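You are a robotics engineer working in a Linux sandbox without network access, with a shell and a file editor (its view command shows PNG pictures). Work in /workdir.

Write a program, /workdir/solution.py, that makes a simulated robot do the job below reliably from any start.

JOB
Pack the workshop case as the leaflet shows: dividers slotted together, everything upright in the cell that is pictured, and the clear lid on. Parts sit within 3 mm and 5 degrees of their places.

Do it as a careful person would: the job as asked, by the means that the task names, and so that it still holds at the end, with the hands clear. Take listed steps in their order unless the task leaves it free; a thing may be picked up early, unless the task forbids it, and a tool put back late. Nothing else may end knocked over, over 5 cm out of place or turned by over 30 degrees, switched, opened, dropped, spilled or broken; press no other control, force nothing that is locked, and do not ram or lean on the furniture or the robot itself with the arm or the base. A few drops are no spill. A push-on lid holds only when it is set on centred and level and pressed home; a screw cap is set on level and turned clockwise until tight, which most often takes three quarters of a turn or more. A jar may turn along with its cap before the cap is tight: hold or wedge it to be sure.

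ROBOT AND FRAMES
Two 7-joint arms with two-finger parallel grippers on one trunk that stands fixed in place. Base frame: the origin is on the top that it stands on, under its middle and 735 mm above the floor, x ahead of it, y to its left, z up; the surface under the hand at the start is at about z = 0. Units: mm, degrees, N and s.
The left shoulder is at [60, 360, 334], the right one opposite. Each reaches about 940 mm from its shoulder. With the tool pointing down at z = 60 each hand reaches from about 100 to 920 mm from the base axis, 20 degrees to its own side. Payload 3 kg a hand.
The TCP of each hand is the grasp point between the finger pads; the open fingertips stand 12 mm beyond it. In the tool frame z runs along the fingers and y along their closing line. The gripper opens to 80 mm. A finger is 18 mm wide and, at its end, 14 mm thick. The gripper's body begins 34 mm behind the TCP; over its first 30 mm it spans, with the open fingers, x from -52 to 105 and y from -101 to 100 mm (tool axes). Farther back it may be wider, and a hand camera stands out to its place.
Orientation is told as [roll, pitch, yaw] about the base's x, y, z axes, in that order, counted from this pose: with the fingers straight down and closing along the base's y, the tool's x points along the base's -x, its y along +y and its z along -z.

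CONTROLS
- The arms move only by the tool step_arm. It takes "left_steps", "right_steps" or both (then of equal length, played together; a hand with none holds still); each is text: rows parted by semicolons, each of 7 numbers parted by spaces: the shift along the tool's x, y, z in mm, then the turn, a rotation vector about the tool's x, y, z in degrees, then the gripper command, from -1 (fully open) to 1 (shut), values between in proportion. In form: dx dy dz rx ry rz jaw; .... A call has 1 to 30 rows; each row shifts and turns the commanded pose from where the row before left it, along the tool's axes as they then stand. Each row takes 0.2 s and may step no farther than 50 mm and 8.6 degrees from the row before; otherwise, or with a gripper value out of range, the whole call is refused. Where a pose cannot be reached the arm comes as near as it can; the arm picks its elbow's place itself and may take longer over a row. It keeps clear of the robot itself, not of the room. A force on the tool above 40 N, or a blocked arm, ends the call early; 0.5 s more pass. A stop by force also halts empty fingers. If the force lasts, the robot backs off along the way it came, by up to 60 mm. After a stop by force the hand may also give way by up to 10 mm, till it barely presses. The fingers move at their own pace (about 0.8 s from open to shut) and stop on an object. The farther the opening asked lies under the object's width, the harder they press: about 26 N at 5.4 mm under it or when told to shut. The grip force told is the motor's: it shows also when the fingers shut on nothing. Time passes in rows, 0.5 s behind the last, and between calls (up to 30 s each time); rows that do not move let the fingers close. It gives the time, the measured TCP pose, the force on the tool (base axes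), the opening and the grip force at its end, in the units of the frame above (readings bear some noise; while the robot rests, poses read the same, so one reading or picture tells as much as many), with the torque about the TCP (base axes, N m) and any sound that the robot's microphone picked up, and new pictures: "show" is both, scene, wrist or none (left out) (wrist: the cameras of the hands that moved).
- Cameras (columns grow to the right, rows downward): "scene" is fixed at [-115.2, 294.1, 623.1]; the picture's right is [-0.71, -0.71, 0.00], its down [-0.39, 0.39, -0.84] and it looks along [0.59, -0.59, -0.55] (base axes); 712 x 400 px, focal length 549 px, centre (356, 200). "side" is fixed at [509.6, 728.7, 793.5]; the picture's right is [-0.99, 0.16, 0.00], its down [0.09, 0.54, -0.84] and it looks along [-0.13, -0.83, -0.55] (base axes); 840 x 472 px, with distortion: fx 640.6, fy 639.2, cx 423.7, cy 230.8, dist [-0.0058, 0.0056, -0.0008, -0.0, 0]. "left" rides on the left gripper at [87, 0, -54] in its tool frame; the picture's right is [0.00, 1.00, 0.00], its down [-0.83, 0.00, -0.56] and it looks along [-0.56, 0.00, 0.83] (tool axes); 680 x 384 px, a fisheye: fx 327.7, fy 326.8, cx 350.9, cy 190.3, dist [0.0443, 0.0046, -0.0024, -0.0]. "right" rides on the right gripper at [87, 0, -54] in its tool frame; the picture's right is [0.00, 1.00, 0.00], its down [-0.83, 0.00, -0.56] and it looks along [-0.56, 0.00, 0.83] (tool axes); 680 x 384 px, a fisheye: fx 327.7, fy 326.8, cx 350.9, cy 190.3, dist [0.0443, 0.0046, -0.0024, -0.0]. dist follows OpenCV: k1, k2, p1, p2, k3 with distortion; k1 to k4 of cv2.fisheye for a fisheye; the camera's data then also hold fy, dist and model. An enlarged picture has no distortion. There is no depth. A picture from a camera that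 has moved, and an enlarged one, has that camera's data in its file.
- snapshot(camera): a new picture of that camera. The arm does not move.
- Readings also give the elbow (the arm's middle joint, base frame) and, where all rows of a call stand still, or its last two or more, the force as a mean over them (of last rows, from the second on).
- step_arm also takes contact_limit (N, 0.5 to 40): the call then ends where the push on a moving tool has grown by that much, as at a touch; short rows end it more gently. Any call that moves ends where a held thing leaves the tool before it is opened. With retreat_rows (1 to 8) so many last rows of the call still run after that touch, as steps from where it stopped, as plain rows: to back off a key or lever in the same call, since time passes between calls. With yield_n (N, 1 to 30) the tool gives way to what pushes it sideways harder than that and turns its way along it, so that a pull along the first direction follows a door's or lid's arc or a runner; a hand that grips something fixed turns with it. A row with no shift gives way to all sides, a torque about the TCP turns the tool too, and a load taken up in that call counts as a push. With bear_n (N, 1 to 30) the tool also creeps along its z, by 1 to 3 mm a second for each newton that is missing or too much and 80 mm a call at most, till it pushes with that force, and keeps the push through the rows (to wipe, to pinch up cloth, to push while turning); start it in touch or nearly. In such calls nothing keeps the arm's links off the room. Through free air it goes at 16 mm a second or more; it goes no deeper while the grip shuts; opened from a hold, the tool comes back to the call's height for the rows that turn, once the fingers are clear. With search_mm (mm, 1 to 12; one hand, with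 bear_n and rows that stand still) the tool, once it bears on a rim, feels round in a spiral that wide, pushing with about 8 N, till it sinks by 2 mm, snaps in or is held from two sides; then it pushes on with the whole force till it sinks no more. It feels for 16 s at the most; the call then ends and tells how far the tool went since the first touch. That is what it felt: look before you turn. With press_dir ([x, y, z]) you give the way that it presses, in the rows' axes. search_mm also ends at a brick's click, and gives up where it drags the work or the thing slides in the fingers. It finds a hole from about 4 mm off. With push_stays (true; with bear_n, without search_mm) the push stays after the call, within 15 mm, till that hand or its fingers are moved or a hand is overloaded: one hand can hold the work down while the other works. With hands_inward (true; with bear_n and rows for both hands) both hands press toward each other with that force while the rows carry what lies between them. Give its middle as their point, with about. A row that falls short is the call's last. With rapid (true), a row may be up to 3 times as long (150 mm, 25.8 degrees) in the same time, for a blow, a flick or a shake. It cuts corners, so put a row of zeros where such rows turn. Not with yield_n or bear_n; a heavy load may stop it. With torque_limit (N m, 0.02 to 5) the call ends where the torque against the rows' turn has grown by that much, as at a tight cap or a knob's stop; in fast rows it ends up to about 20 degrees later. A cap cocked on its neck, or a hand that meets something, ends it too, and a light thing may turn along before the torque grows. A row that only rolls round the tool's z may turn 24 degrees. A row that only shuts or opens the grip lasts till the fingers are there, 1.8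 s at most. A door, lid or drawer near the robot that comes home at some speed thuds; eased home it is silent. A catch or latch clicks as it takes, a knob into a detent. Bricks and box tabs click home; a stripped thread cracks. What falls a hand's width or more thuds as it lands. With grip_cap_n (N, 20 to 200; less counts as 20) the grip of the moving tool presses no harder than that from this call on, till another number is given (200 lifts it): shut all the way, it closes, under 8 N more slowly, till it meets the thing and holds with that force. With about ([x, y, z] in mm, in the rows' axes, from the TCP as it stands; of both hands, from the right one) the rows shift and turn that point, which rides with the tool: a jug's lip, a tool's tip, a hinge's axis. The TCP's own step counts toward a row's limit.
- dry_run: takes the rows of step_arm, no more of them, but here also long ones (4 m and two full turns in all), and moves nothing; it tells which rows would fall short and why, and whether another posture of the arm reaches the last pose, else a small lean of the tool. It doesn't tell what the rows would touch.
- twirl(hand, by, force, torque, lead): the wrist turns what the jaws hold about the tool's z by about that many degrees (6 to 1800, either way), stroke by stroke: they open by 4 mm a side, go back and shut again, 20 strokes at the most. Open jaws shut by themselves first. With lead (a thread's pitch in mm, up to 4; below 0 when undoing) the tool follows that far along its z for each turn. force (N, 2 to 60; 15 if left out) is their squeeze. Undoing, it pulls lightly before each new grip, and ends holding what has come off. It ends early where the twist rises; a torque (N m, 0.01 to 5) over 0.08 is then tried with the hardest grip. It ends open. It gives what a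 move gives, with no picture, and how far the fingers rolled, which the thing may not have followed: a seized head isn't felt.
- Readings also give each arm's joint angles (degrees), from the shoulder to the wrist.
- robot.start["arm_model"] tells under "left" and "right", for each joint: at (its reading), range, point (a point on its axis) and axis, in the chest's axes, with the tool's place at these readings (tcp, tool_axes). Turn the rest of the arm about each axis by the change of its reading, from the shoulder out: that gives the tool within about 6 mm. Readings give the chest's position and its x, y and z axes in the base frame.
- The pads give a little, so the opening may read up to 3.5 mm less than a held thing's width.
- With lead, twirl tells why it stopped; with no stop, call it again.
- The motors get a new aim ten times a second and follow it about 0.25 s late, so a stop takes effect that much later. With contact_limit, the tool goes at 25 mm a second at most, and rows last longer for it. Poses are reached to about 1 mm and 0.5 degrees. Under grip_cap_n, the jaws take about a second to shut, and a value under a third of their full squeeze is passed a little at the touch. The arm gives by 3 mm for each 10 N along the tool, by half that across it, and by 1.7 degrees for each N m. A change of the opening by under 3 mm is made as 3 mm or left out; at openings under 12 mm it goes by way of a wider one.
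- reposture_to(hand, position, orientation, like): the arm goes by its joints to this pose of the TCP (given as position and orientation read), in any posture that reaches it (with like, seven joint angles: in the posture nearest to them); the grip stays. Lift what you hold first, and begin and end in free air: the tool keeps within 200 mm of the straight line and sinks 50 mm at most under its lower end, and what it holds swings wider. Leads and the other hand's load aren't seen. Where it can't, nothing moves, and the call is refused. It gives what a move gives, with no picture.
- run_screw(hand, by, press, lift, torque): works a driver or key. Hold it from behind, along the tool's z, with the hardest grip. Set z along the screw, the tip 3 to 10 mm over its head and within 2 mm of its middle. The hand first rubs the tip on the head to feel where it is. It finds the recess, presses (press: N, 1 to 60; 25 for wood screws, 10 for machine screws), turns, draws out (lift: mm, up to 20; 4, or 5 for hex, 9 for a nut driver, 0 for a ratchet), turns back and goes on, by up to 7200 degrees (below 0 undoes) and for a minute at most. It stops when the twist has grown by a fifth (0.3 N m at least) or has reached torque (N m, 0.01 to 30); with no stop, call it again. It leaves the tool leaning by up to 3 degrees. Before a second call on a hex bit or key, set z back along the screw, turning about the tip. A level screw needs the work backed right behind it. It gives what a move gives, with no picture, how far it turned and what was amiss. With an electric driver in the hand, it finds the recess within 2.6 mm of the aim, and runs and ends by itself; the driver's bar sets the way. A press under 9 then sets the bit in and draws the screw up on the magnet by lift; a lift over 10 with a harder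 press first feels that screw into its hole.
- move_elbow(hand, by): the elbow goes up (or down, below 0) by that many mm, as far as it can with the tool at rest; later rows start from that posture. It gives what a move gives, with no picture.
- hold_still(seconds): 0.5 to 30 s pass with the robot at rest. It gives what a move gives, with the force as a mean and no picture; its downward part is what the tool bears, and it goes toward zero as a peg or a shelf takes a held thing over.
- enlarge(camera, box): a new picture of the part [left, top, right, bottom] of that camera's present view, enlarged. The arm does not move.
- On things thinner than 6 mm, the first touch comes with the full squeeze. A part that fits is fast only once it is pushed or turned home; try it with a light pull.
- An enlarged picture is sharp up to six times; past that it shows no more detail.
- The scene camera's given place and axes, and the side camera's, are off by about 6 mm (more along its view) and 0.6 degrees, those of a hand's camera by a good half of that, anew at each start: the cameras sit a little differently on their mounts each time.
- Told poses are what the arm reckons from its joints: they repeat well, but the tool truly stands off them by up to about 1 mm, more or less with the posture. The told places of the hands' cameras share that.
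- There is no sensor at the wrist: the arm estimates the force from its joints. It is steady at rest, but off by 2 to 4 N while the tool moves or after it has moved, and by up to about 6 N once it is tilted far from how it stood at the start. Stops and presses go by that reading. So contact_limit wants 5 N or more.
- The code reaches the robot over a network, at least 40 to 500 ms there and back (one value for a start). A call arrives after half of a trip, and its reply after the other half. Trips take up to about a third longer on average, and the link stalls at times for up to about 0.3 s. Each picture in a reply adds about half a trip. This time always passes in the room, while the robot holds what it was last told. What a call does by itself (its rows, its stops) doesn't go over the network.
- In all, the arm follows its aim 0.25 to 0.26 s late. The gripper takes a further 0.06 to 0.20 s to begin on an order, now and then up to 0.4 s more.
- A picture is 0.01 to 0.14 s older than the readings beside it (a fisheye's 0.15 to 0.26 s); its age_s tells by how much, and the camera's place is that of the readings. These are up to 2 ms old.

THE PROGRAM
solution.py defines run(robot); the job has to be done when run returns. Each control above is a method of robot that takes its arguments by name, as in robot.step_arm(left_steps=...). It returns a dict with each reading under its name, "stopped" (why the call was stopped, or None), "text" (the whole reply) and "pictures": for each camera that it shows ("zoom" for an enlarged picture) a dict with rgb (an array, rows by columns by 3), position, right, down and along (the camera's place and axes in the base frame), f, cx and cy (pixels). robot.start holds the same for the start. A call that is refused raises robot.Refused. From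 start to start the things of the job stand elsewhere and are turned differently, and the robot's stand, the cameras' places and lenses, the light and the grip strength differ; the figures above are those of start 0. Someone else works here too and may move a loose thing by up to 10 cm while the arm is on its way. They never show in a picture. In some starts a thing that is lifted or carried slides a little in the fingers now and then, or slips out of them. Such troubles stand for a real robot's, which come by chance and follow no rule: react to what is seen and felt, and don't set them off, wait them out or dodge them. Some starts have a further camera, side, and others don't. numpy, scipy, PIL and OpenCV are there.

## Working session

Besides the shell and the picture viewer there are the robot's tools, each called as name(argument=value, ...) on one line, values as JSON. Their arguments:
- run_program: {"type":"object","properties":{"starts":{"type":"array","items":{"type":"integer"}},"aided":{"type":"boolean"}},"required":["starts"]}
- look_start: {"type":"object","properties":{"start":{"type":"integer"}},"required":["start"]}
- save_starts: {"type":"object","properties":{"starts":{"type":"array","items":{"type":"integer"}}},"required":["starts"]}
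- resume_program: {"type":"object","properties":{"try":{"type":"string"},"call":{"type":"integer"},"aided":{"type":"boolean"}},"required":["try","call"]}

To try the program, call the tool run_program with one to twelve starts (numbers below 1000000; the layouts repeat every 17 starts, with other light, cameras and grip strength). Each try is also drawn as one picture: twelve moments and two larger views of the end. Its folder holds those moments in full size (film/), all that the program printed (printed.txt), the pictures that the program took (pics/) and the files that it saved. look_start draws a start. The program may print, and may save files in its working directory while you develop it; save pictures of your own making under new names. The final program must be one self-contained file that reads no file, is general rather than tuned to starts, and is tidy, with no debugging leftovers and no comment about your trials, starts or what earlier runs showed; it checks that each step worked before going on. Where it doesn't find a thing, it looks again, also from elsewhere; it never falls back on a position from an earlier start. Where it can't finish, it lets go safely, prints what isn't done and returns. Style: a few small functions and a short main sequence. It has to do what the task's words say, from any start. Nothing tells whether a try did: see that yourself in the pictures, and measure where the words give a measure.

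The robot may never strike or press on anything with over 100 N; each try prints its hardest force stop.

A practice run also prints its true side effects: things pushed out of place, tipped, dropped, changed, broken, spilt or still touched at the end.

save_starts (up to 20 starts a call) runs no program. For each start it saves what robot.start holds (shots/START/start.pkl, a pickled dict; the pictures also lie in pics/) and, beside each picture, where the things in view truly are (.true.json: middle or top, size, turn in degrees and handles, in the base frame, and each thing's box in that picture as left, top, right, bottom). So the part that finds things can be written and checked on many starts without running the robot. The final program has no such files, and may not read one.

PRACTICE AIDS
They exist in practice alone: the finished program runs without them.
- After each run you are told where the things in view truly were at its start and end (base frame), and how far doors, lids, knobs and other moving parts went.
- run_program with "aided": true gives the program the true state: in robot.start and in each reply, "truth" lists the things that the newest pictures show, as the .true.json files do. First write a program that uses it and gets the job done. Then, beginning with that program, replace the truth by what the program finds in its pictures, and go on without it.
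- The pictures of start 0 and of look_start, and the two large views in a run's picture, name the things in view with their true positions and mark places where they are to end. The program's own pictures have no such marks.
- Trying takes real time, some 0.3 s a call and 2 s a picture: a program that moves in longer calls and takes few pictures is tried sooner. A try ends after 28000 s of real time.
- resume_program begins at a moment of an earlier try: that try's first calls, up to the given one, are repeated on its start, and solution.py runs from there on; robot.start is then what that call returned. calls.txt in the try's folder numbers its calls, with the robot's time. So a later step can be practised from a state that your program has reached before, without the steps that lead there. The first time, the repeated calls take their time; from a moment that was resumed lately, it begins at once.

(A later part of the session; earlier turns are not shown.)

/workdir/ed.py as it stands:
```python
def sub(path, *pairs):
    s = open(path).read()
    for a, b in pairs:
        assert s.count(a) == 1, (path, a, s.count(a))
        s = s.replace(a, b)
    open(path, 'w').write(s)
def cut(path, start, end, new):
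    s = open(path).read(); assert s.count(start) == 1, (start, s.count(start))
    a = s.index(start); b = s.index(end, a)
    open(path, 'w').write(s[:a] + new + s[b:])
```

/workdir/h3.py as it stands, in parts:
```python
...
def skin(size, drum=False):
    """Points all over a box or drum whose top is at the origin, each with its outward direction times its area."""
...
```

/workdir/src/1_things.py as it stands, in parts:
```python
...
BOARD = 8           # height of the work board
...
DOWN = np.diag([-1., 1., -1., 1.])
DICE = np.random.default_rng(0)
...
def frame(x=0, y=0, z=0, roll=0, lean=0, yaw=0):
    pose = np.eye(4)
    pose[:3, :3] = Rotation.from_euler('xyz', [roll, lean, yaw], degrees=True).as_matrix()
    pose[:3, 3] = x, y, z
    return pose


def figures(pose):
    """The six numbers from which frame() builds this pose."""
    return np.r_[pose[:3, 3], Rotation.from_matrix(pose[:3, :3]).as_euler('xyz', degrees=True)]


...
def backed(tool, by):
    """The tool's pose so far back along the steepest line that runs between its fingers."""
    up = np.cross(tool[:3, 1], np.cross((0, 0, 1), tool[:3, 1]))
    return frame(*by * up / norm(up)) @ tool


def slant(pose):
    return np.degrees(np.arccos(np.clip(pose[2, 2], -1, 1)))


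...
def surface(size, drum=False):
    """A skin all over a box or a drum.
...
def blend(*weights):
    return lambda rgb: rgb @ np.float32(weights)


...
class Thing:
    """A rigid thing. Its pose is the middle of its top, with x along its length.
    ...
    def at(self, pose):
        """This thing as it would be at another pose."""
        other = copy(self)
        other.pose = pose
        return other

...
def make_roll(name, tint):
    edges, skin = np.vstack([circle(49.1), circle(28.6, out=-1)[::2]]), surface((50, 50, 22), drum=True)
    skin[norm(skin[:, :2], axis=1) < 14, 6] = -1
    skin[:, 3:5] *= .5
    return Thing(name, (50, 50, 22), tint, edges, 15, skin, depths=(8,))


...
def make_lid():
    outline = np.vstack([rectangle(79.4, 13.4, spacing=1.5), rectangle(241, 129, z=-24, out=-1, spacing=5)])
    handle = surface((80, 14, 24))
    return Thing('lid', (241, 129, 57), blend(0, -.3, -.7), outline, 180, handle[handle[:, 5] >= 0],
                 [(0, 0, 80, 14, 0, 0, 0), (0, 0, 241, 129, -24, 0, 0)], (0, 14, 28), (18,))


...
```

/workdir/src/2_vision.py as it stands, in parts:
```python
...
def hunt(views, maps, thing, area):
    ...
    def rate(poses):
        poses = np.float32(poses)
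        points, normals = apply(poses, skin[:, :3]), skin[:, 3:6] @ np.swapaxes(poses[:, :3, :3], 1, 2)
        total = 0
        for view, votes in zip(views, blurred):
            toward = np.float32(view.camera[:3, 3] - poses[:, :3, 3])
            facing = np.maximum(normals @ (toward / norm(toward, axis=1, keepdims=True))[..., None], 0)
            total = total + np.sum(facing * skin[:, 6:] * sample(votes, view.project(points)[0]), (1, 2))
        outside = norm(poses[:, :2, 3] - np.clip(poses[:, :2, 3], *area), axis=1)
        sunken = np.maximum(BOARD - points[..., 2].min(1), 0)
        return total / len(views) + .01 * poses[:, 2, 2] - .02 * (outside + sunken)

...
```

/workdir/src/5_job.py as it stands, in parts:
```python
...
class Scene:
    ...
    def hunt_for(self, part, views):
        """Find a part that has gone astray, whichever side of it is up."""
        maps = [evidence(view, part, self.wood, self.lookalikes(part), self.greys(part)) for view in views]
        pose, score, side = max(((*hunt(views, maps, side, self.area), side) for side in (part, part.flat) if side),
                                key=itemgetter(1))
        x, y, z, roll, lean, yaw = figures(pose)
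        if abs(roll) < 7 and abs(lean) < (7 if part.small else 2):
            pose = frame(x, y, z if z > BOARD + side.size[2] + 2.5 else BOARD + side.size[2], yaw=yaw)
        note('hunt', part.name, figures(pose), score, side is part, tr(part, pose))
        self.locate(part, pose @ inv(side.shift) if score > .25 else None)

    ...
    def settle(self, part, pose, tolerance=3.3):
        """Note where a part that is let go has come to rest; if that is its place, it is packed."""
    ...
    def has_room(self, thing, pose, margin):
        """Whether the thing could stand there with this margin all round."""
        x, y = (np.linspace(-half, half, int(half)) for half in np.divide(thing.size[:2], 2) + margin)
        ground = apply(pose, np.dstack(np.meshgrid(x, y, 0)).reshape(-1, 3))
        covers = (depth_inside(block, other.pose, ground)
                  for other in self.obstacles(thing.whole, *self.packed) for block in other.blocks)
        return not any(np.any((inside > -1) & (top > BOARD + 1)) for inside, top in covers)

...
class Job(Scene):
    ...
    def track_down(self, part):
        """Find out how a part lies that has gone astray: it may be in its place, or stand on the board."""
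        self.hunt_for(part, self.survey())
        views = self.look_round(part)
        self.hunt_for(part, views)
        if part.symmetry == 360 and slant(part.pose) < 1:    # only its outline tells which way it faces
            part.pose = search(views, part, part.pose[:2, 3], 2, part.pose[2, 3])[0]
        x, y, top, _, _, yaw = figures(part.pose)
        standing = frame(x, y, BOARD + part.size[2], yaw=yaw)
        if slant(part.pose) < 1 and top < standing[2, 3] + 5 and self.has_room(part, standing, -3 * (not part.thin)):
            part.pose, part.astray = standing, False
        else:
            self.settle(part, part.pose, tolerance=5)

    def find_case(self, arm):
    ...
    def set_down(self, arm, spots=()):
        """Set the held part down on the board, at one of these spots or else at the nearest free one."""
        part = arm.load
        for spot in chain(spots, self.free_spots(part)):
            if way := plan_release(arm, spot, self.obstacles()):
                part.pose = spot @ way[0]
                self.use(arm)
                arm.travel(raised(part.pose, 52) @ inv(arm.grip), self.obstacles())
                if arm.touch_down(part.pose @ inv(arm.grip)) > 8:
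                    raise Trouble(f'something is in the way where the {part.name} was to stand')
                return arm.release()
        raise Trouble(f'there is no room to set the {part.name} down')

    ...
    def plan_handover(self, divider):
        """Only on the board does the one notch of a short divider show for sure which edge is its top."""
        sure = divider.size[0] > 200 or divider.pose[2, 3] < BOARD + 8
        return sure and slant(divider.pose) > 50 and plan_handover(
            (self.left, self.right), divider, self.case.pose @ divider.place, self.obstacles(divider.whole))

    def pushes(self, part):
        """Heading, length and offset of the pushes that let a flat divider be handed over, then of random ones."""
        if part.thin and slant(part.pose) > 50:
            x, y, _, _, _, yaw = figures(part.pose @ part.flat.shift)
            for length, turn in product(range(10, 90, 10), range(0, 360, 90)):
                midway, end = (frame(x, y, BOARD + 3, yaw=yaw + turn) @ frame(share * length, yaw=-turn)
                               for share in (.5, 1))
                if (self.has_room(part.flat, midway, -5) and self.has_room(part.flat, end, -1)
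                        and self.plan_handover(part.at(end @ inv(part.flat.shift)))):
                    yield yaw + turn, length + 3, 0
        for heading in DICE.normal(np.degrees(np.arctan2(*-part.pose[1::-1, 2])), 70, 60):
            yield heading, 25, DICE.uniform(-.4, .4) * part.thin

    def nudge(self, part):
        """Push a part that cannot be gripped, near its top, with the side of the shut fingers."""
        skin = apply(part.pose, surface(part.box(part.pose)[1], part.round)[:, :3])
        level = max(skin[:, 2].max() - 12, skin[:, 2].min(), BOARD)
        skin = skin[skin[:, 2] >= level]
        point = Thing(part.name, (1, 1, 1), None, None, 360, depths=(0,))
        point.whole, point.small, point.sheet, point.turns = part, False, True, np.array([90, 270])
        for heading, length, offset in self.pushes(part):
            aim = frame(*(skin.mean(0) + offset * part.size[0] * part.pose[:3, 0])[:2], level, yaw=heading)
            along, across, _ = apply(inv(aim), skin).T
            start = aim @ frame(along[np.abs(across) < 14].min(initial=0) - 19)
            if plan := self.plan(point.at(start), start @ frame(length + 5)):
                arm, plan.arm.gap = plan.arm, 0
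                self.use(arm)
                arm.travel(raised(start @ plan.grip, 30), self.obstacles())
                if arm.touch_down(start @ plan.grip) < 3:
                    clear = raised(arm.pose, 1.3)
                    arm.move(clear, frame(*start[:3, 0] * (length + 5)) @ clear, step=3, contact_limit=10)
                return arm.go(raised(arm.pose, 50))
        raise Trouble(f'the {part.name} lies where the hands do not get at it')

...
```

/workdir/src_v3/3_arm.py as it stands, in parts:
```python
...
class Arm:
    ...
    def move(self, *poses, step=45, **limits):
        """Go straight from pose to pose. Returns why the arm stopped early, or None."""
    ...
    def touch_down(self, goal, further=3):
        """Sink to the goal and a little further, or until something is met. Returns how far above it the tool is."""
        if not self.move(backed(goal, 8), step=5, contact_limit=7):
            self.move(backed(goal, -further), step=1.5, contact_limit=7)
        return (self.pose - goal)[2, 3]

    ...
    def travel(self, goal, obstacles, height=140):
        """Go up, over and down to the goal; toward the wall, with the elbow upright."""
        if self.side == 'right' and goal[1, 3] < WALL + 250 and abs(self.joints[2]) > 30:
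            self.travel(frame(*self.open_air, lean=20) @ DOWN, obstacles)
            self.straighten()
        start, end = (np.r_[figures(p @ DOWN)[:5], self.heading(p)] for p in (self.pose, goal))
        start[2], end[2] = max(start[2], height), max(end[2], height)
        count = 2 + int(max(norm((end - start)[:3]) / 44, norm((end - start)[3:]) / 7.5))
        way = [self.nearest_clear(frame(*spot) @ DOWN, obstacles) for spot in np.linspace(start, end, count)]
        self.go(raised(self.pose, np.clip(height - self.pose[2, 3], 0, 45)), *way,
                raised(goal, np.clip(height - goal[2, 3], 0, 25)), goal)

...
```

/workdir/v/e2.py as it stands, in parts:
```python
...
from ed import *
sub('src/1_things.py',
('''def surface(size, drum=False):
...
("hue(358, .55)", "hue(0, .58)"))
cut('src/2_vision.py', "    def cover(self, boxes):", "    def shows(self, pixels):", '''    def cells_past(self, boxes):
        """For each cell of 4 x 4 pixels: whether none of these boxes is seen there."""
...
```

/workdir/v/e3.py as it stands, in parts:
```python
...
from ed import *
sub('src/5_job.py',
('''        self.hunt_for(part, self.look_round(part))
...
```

```bash
cd /workdir; cat > v/e4.py <<'E'
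import sys; sys.path.insert(0, '.')
from ed import *
sub('src/1_things.py',
('''    skin[:, 3:5] *= .5
''', '''    skin[skin[:, 5] == 0, 6:] = .7
'''),
('''    handle = surface((80, 14, 24))
    return Thing('lid', (241, 129, 57), blend(0, -.3, -.7), outline, 180, handle[handle[:, 5] >= 0],
''', '''    handle, feet = surface((80, 14, 24)), np.pad(list(product((-120, 120), (-64, 64), (-57,))), ((0, 0), (0, 5)))
    return Thing('lid', (241, 129, 57), blend(0, -.3, -.7), outline, 180, np.vstack([handle[handle[:, 5] >= 0], feet]),
'''))
sub('src/2_vision.py', ("np.clip(poses[:, :2, 3], *area)", "np.clip(poses[:, :2, 3], area[0] - 25, area[1] + 25)"))
sub('src/3_arm.py',
("self.travel(frame(*self.open_air, lean=20) @ DOWN, obstacles)", "self.travel(frame(*self.open_air + DICE.uniform(0, 50, 3), lean=20) @ DOWN, obstacles)"),
("self.move(backed(goal, -further), step=1.5, contact_limit=7)", "self.move(backed(goal, -further), step=1, contact_limit=7)"))
sub('src/5_job.py',
("        if abs(roll) < 7 and abs(lean) < (7 if part.small else 2):\n", "        doubt = 12 if part is self.lid else 7\n        if abs(roll) < doubt and abs(lean) < (2 if part.thin else doubt):\n"),
('''        else:
            self.settle(part, part.pose, tolerance=5)''', '''        elif part is not self.lid:    # the lid has to be pressed home
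            self.settle(part, part.pose, tolerance=5)'''),
("inv(arm.grip)) > 8:", "inv(arm.grip)) > 20:"),
("False, True, np.array([90, 270])", "False, True, np.arange(0, 360, 90)"))
cut('src/5_job.py', "    def pushes(self, part):", "        for heading in DICE", '''    def pushes(self, part):
        """Heading, length and offset of pushes: first those after which a flat divider can be handed over,
        at once or after another push sideways; then random ones."""
        if part.thin and slant(part.pose) > 50:
            x, y, _, _, _, yaw = figures(part.pose @ part.flat.shift)
            moves = product(range(10, 100, 10), range(-60, 61, 20), range(0, 360, 90))
            for length, aside, turn in sorted(moves, key=lambda move: move[0] + 4 * abs(move[1])):
                way = [frame(x, y, BOARD + 3, yaw=yaw + turn) @ frame(a * length, b * aside, yaw=-turn)
                       for a, b in ((.5, 0), (1, 0), (1, .5), (1, 1))]
                if (all(self.has_room(part.flat, pose, margin) for pose, margin in zip(way, (-5, -3, -3, -1)))
                        and self.plan_handover(part.at(way[-1] @ inv(part.flat.shift)))):
                    yield yaw + turn, length + 3, 0
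''')
E
python3 v/e4.py; grep -n "area" h13.py; (python3 h11.py lid > v/c_lid.txt 2>&1; python3 h13.py 041_start1) & (python3 h11.py roll > v/c_roll.txt 2>&1); wait; cat v/c_lid.txt v/c_roll.txt | cut -c1-190
```

```text
7:    j.case.pose, j.leaflet.pose, j.room.blocks, j.area, j.wood = h['case'], h['leaflet'], h['blocks'], h['area'], h['wood']
runs/041_start1
1 short divider [ 395.6  -92.9   21.7   -9.     0.  -179.4] slant 9: direct right head 1 world roll/lean [10. 24.] rel lean 24 at [-24.   0.  -1.] 0.1s
3 short divider [ 397.5  -76.2   14.9 -104.3    0.3    2. ] slant 104: nudge from right [322.9 -95.4  54.4  -0.   16.  106.8] 14.3s
5 short divider [371.4 -75.8  12.5 -78.8  -1.2   0.3] slant 79: nudge from right [447.4 -75.2  52.6   0.   24.  -89.7] 7.3s
7 short divider [373.  -74.4  13.5 -77.6   0.8   5. ] slant 78: nudge from right [448.8 -67.8  52.    0.    8.   95. ] 7.8s
9 short divider [373.  -73.3   9.5 -90.    0.    5.1] slant 90: nudge from right [448.6 -65.2  51.1  -0.    8.   95.1] 10.1s
11 short divider [348.8 -74.8  14.4 -79.8  -1.2  -3.3] slant 80: nudge from right [424.7 -79.1  54.2   0.   20.   86.7] 7.6s
13 short divider [371.2 -72.4  13.2 -79.5  -0.4  -2. ] slant 79: nudge from right [447.1 -75.   51.3   0.    0.   88. ] 9.8s
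15 short divider [375.4 -70.1   9.5 -90.    0.   -2.2] slant 90: nudge from right [451.4 -71.7  52.    0.   16.   87.8] 16.1s
17 short divider [349.7 -75.3   9.5 -90.    0.   -2. ] slant 90: nudge from right [425.7 -76.6  52.4   0.   20.  -92. ] 7.3s
19 short divider [351.3 -74.6   9.5 -90.    0.   -2.1] slant 90: nudge from right [427.3 -76.1  52.4   0.   20.  -92.1] 7.4s
21 short divider [349.7 -74.9   9.5 -90.    0.    0.9] slant 90: nudge from right [425.7 -72.3  52.    0.   16.   90.9] 8.8s
23 short divider [327.6 -76.8  13.5 -79.7   0.9   1. ] slant 80: nudge from right [403.6 -75.5  53.8  -0.   24.  -89. ] 5.8s
25 short divider [353.7 -76.2  11.4 -81.    0.2   6.8] slant 81: nudge from right [429.2 -67.2  51.2  -0.    8.   96.8] 7.6s
27 short divider [368.9 -70.3   9.5 -90.    0.    7.2] slant 90: nudge from right [444.1 -59.5  50.6   0.    4.   97.2] 12.1s
29 short divider [364.5 -71.2  19.6 -88.6   6.3   7.6] slant 89: nudge from right [437.1 -61.2  59.9  -0.   24.  -82.4] 11.6s
31 short divider [377.5 -64.3  -0.7  29.8  -0.4   4.5] slant 30: nudge from right [ 320.4  -53.1   52.9    0.    32.  -109.3] 1.1s
33 short divider [377.1 -66.7   0.6  23.3   0.8   4.7] slant 23: nudge from right [391.2 -94.6  52.6   0.   24.  -55.1] 1.2s
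37 short divider [350.3 -72.1  22.    0.    0.    2.9] slant 0: nudge from right [ 371.   -91.9   68.     0.    16.  -112.2] 1.1s
030_start10:463 lid true [ 369 -372] top 130 tilt 36 | d [ 6 -7] z 95 slant 67 sc 1.07 | d [10 -3] z 86 slant 86 sc 0.95
041_start6:905 lid true [ 466 -370] top 65 tilt 0 | d [ 4 -1] z 65 slant 125 sc 0.80 | d [5 0] z 63 slant 132 sc 0.72
041_start6:931 lid true [ 468 -345] top 65 tilt 0 | d [ 2 -2] z 64 slant 120 sc 0.81 | d [-1 0] z 71 slant 5 sc 0.66
041_start6:1009 lid true [ 468 -396] top 65 tilt 0 | d [0 1] z 67 slant 115 sc 0.87 | d [-1 0] z 71 slant 5 sc 0.65
041_start6:1178 lid true [ 479 -374] top 65 tilt 0 | d [1 0] z 66 slant 1 sc 0.81 | d [0 0] z 71 slant 5 sc 0.64
041_start6:1204 lid true [ 484 -348] top 65 tilt 0 | d [-1 2] z 68 slant 3 sc 0.76 | d [-1 0] z 70 slant 4 sc 0.64
041_start6:1309 lid true [ 504 -353] top 65 tilt 0 | d [3 0] z 61 slant 127 sc 0.83 | d [0 1] z 70 slant 5 sc 0.59
041_start6:1417 lid true [ 521 -344] top 65 tilt 0 | d [-300 -105] z 92 slant 22 sc 0.30 | d [-327 -162] z 71 slant 2 sc 0.18
041_start7:890 lid true [ 467 -370] top 65 tilt 0 | d [ 3 -1] z 63 slant 130 sc 0.77 | d [-1 -1] z 70 slant 4 sc 0.66
041_start7:989 lid true [ 449 -356] top 65 tilt 0 | d [ 5 -1] z 64 slant 133 sc 0.73 | d [-1 0] z 70 slant 4 sc 0.67
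041_start7:1052 lid true [356 12] top 102 tilt 10 | d [ -32 -653] z 100 slant 24 sc 0.11 | d [ -70 -662] z 93 slant 19 sc 0.13
030_start10:347 red roll true [ 314 -442] top 82 tilt 0 | d [-1 1] z 85 slant 5 sc 0.62 | d [0 1] z 82 slant 1 sc 0.71
030_start10:423 green roll true [ 263 -573] top 30 tilt 180 | d [1 1] z 38 slant 10 sc 0.43 | d [0 1] z 32 slant 2 sc 0.71
030_start3:413 green roll true [ 291 -567] top 30 tilt 180 | d [0 1] z 36 slant 7 sc 0.44 | d [0 0] z 31 slant 1 sc 0.71
035_start2:975 red roll true [ 395 -538] top 30 tilt 0 | d [0 0] z 30 slant 0 sc 0.69 | d [0 0] z 30 slant 0 sc 0.73
035_start2:1023 red roll true [ 240 -416] top 74 tilt 129 | d [1 0] z 64 slant 45 sc 0.70 | d [0 0] z 65 slant 49 sc 0.62
038_start8:694 red roll true [ 302 -429] top 90 tilt 37 | d [1 0] z 89 slant 36 sc 0.54 | d [-12 69] z 78 slant 75 sc 0.10
041_start0:494 red roll true [ 273 -401] top 68 tilt 90 | d [1 0] z 64 slant 89 sc 0.27 | d [0 1] z 61 slant 89 sc 0.30
041_start2:610 red roll true [ 363 -564] top 30 tilt 180 | d [0 0] z 31 slant 1 sc 0.50 | d [1 1] z 30 slant 0 sc 0.74
041_start2:794 green roll true [ 98 -460] top 22 tilt 180 | d [ 84 -125] z 62 slant 65 sc 0.08 | d [ 60 -13] z 106 slant 23 sc 0.09
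041_start6:577 red roll true [ 276 -395] top 76 tilt 58 | d [1 0] z 66 slant 57 sc 0.52 | d [0 0] z 66 slant 57 sc 0.50
041_start6:629 red roll true [ 277 -393] top 66 tilt 33 | d [ 1 -1] z 59 slant 28 sc 0.69 | d [1 0] z 59 slant 31 sc 0.64
041_start6:655 red roll true [ 276 -392] top 58 tilt 26 | d [ 0 -1] z 54 slant 24 sc 0.64 | d [0 0] z 54 slant 25 sc 0.64
041_start6:681 red roll true [ 276 -390] top 36 tilt 0 | d [-2 -1] z 41 slant 11 sc 0.69 | d [0 0] z 37 slant 2 sc 0.68
041_start6:804 green roll true [ 280 -559] top 30 tilt 0 | d [1 0] z 38 slant 9 sc 0.54 | d [1 1] z 33 slant 3 sc 0.70
041_start7:644 red roll true [ 411 -549] top 30 tilt 0 | d [0 0] z 33 slant 4 sc 0.51 | d [0 0] z 31 slant 1 sc 0.73
041_start7:842 green roll true [ 279 -559] top 30 tilt 180 | d [0 0] z 37 slant 8 sc 0.48 | d [0 0] z 31 slant 2 sc 0.72
```

```bash
cd /workdir && ls && wc -l src/* && cat mk.sh && cat tort.sh && ls runs | tail -30
```

```text
__pycache__
body.py
cs.py
d1.py
drops.py
ed.py
fitdev.py
h1.py
h10.py
h11.py
h12.py
h13.py
h14.py
h2.py
h3.py
h4.py
h5.py
h6.py
h7.py
h8.py
h9.py
he0.npy
k2.py
kin.py
la.sh
lg.sh
lib.py
lq.sh
m1.py
m2.py
m3.py
m4.py
m5.py
m6.py
m7.py
mc.py
mk.sh
mont.py
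ortho.py
ov.py
pics
refit.py
runs
shots
sizes.py
slips.py
solution.py
src
src_v1
src_v2
src_v3
st1.py
start0
strip.py
summ.py
t1.py
t2.py
t3.py
t4.py
tb.sh
tort.sh
v
  294 src/1_things.py
  240 src/2_vision.py
  171 src/3_arm.py
  103 src/4_plan.py
  602 src/5_job.py
   82 src/9_debug.py
 1492 total
#!/bin/bash
cd /workdir
if [ "$1" = final ]; then cat src/[1-5]_*.py | grep -v "^ *note(" > solution.py; else cat src/[1-5]_*.py src/9_debug.py > solution.py; fi
python3 -m py_compile solution.py; wc -l solution.py
#!/bin/bash
# usage: tort.sh 'DROPS dict' LAST [lo hi]
cd /workdir
cat src/[1-5]_*.py src/9_debug.py v/torture.py > solution.py
echo "DROPS = $1; LAST = $2; SPAN = (${3:-.15}, ${4:-.95})" >> solution.py
python3 -m py_compile solution.py; wc -l solution.py
036_start13
036_start15
036_start5
037_start11
037_start13
037_start15
037_start5
038_start12
038_start14
038_start3
038_start8
039_start200
039_start201
039_start202
039_start203
039_start204
039_start205
039_start206
039_start207
039_start208
039_start209
039_start210
039_start211
040_start210
041_start0
041_start1
041_start2
041_start6
041_start7
041_start9
```

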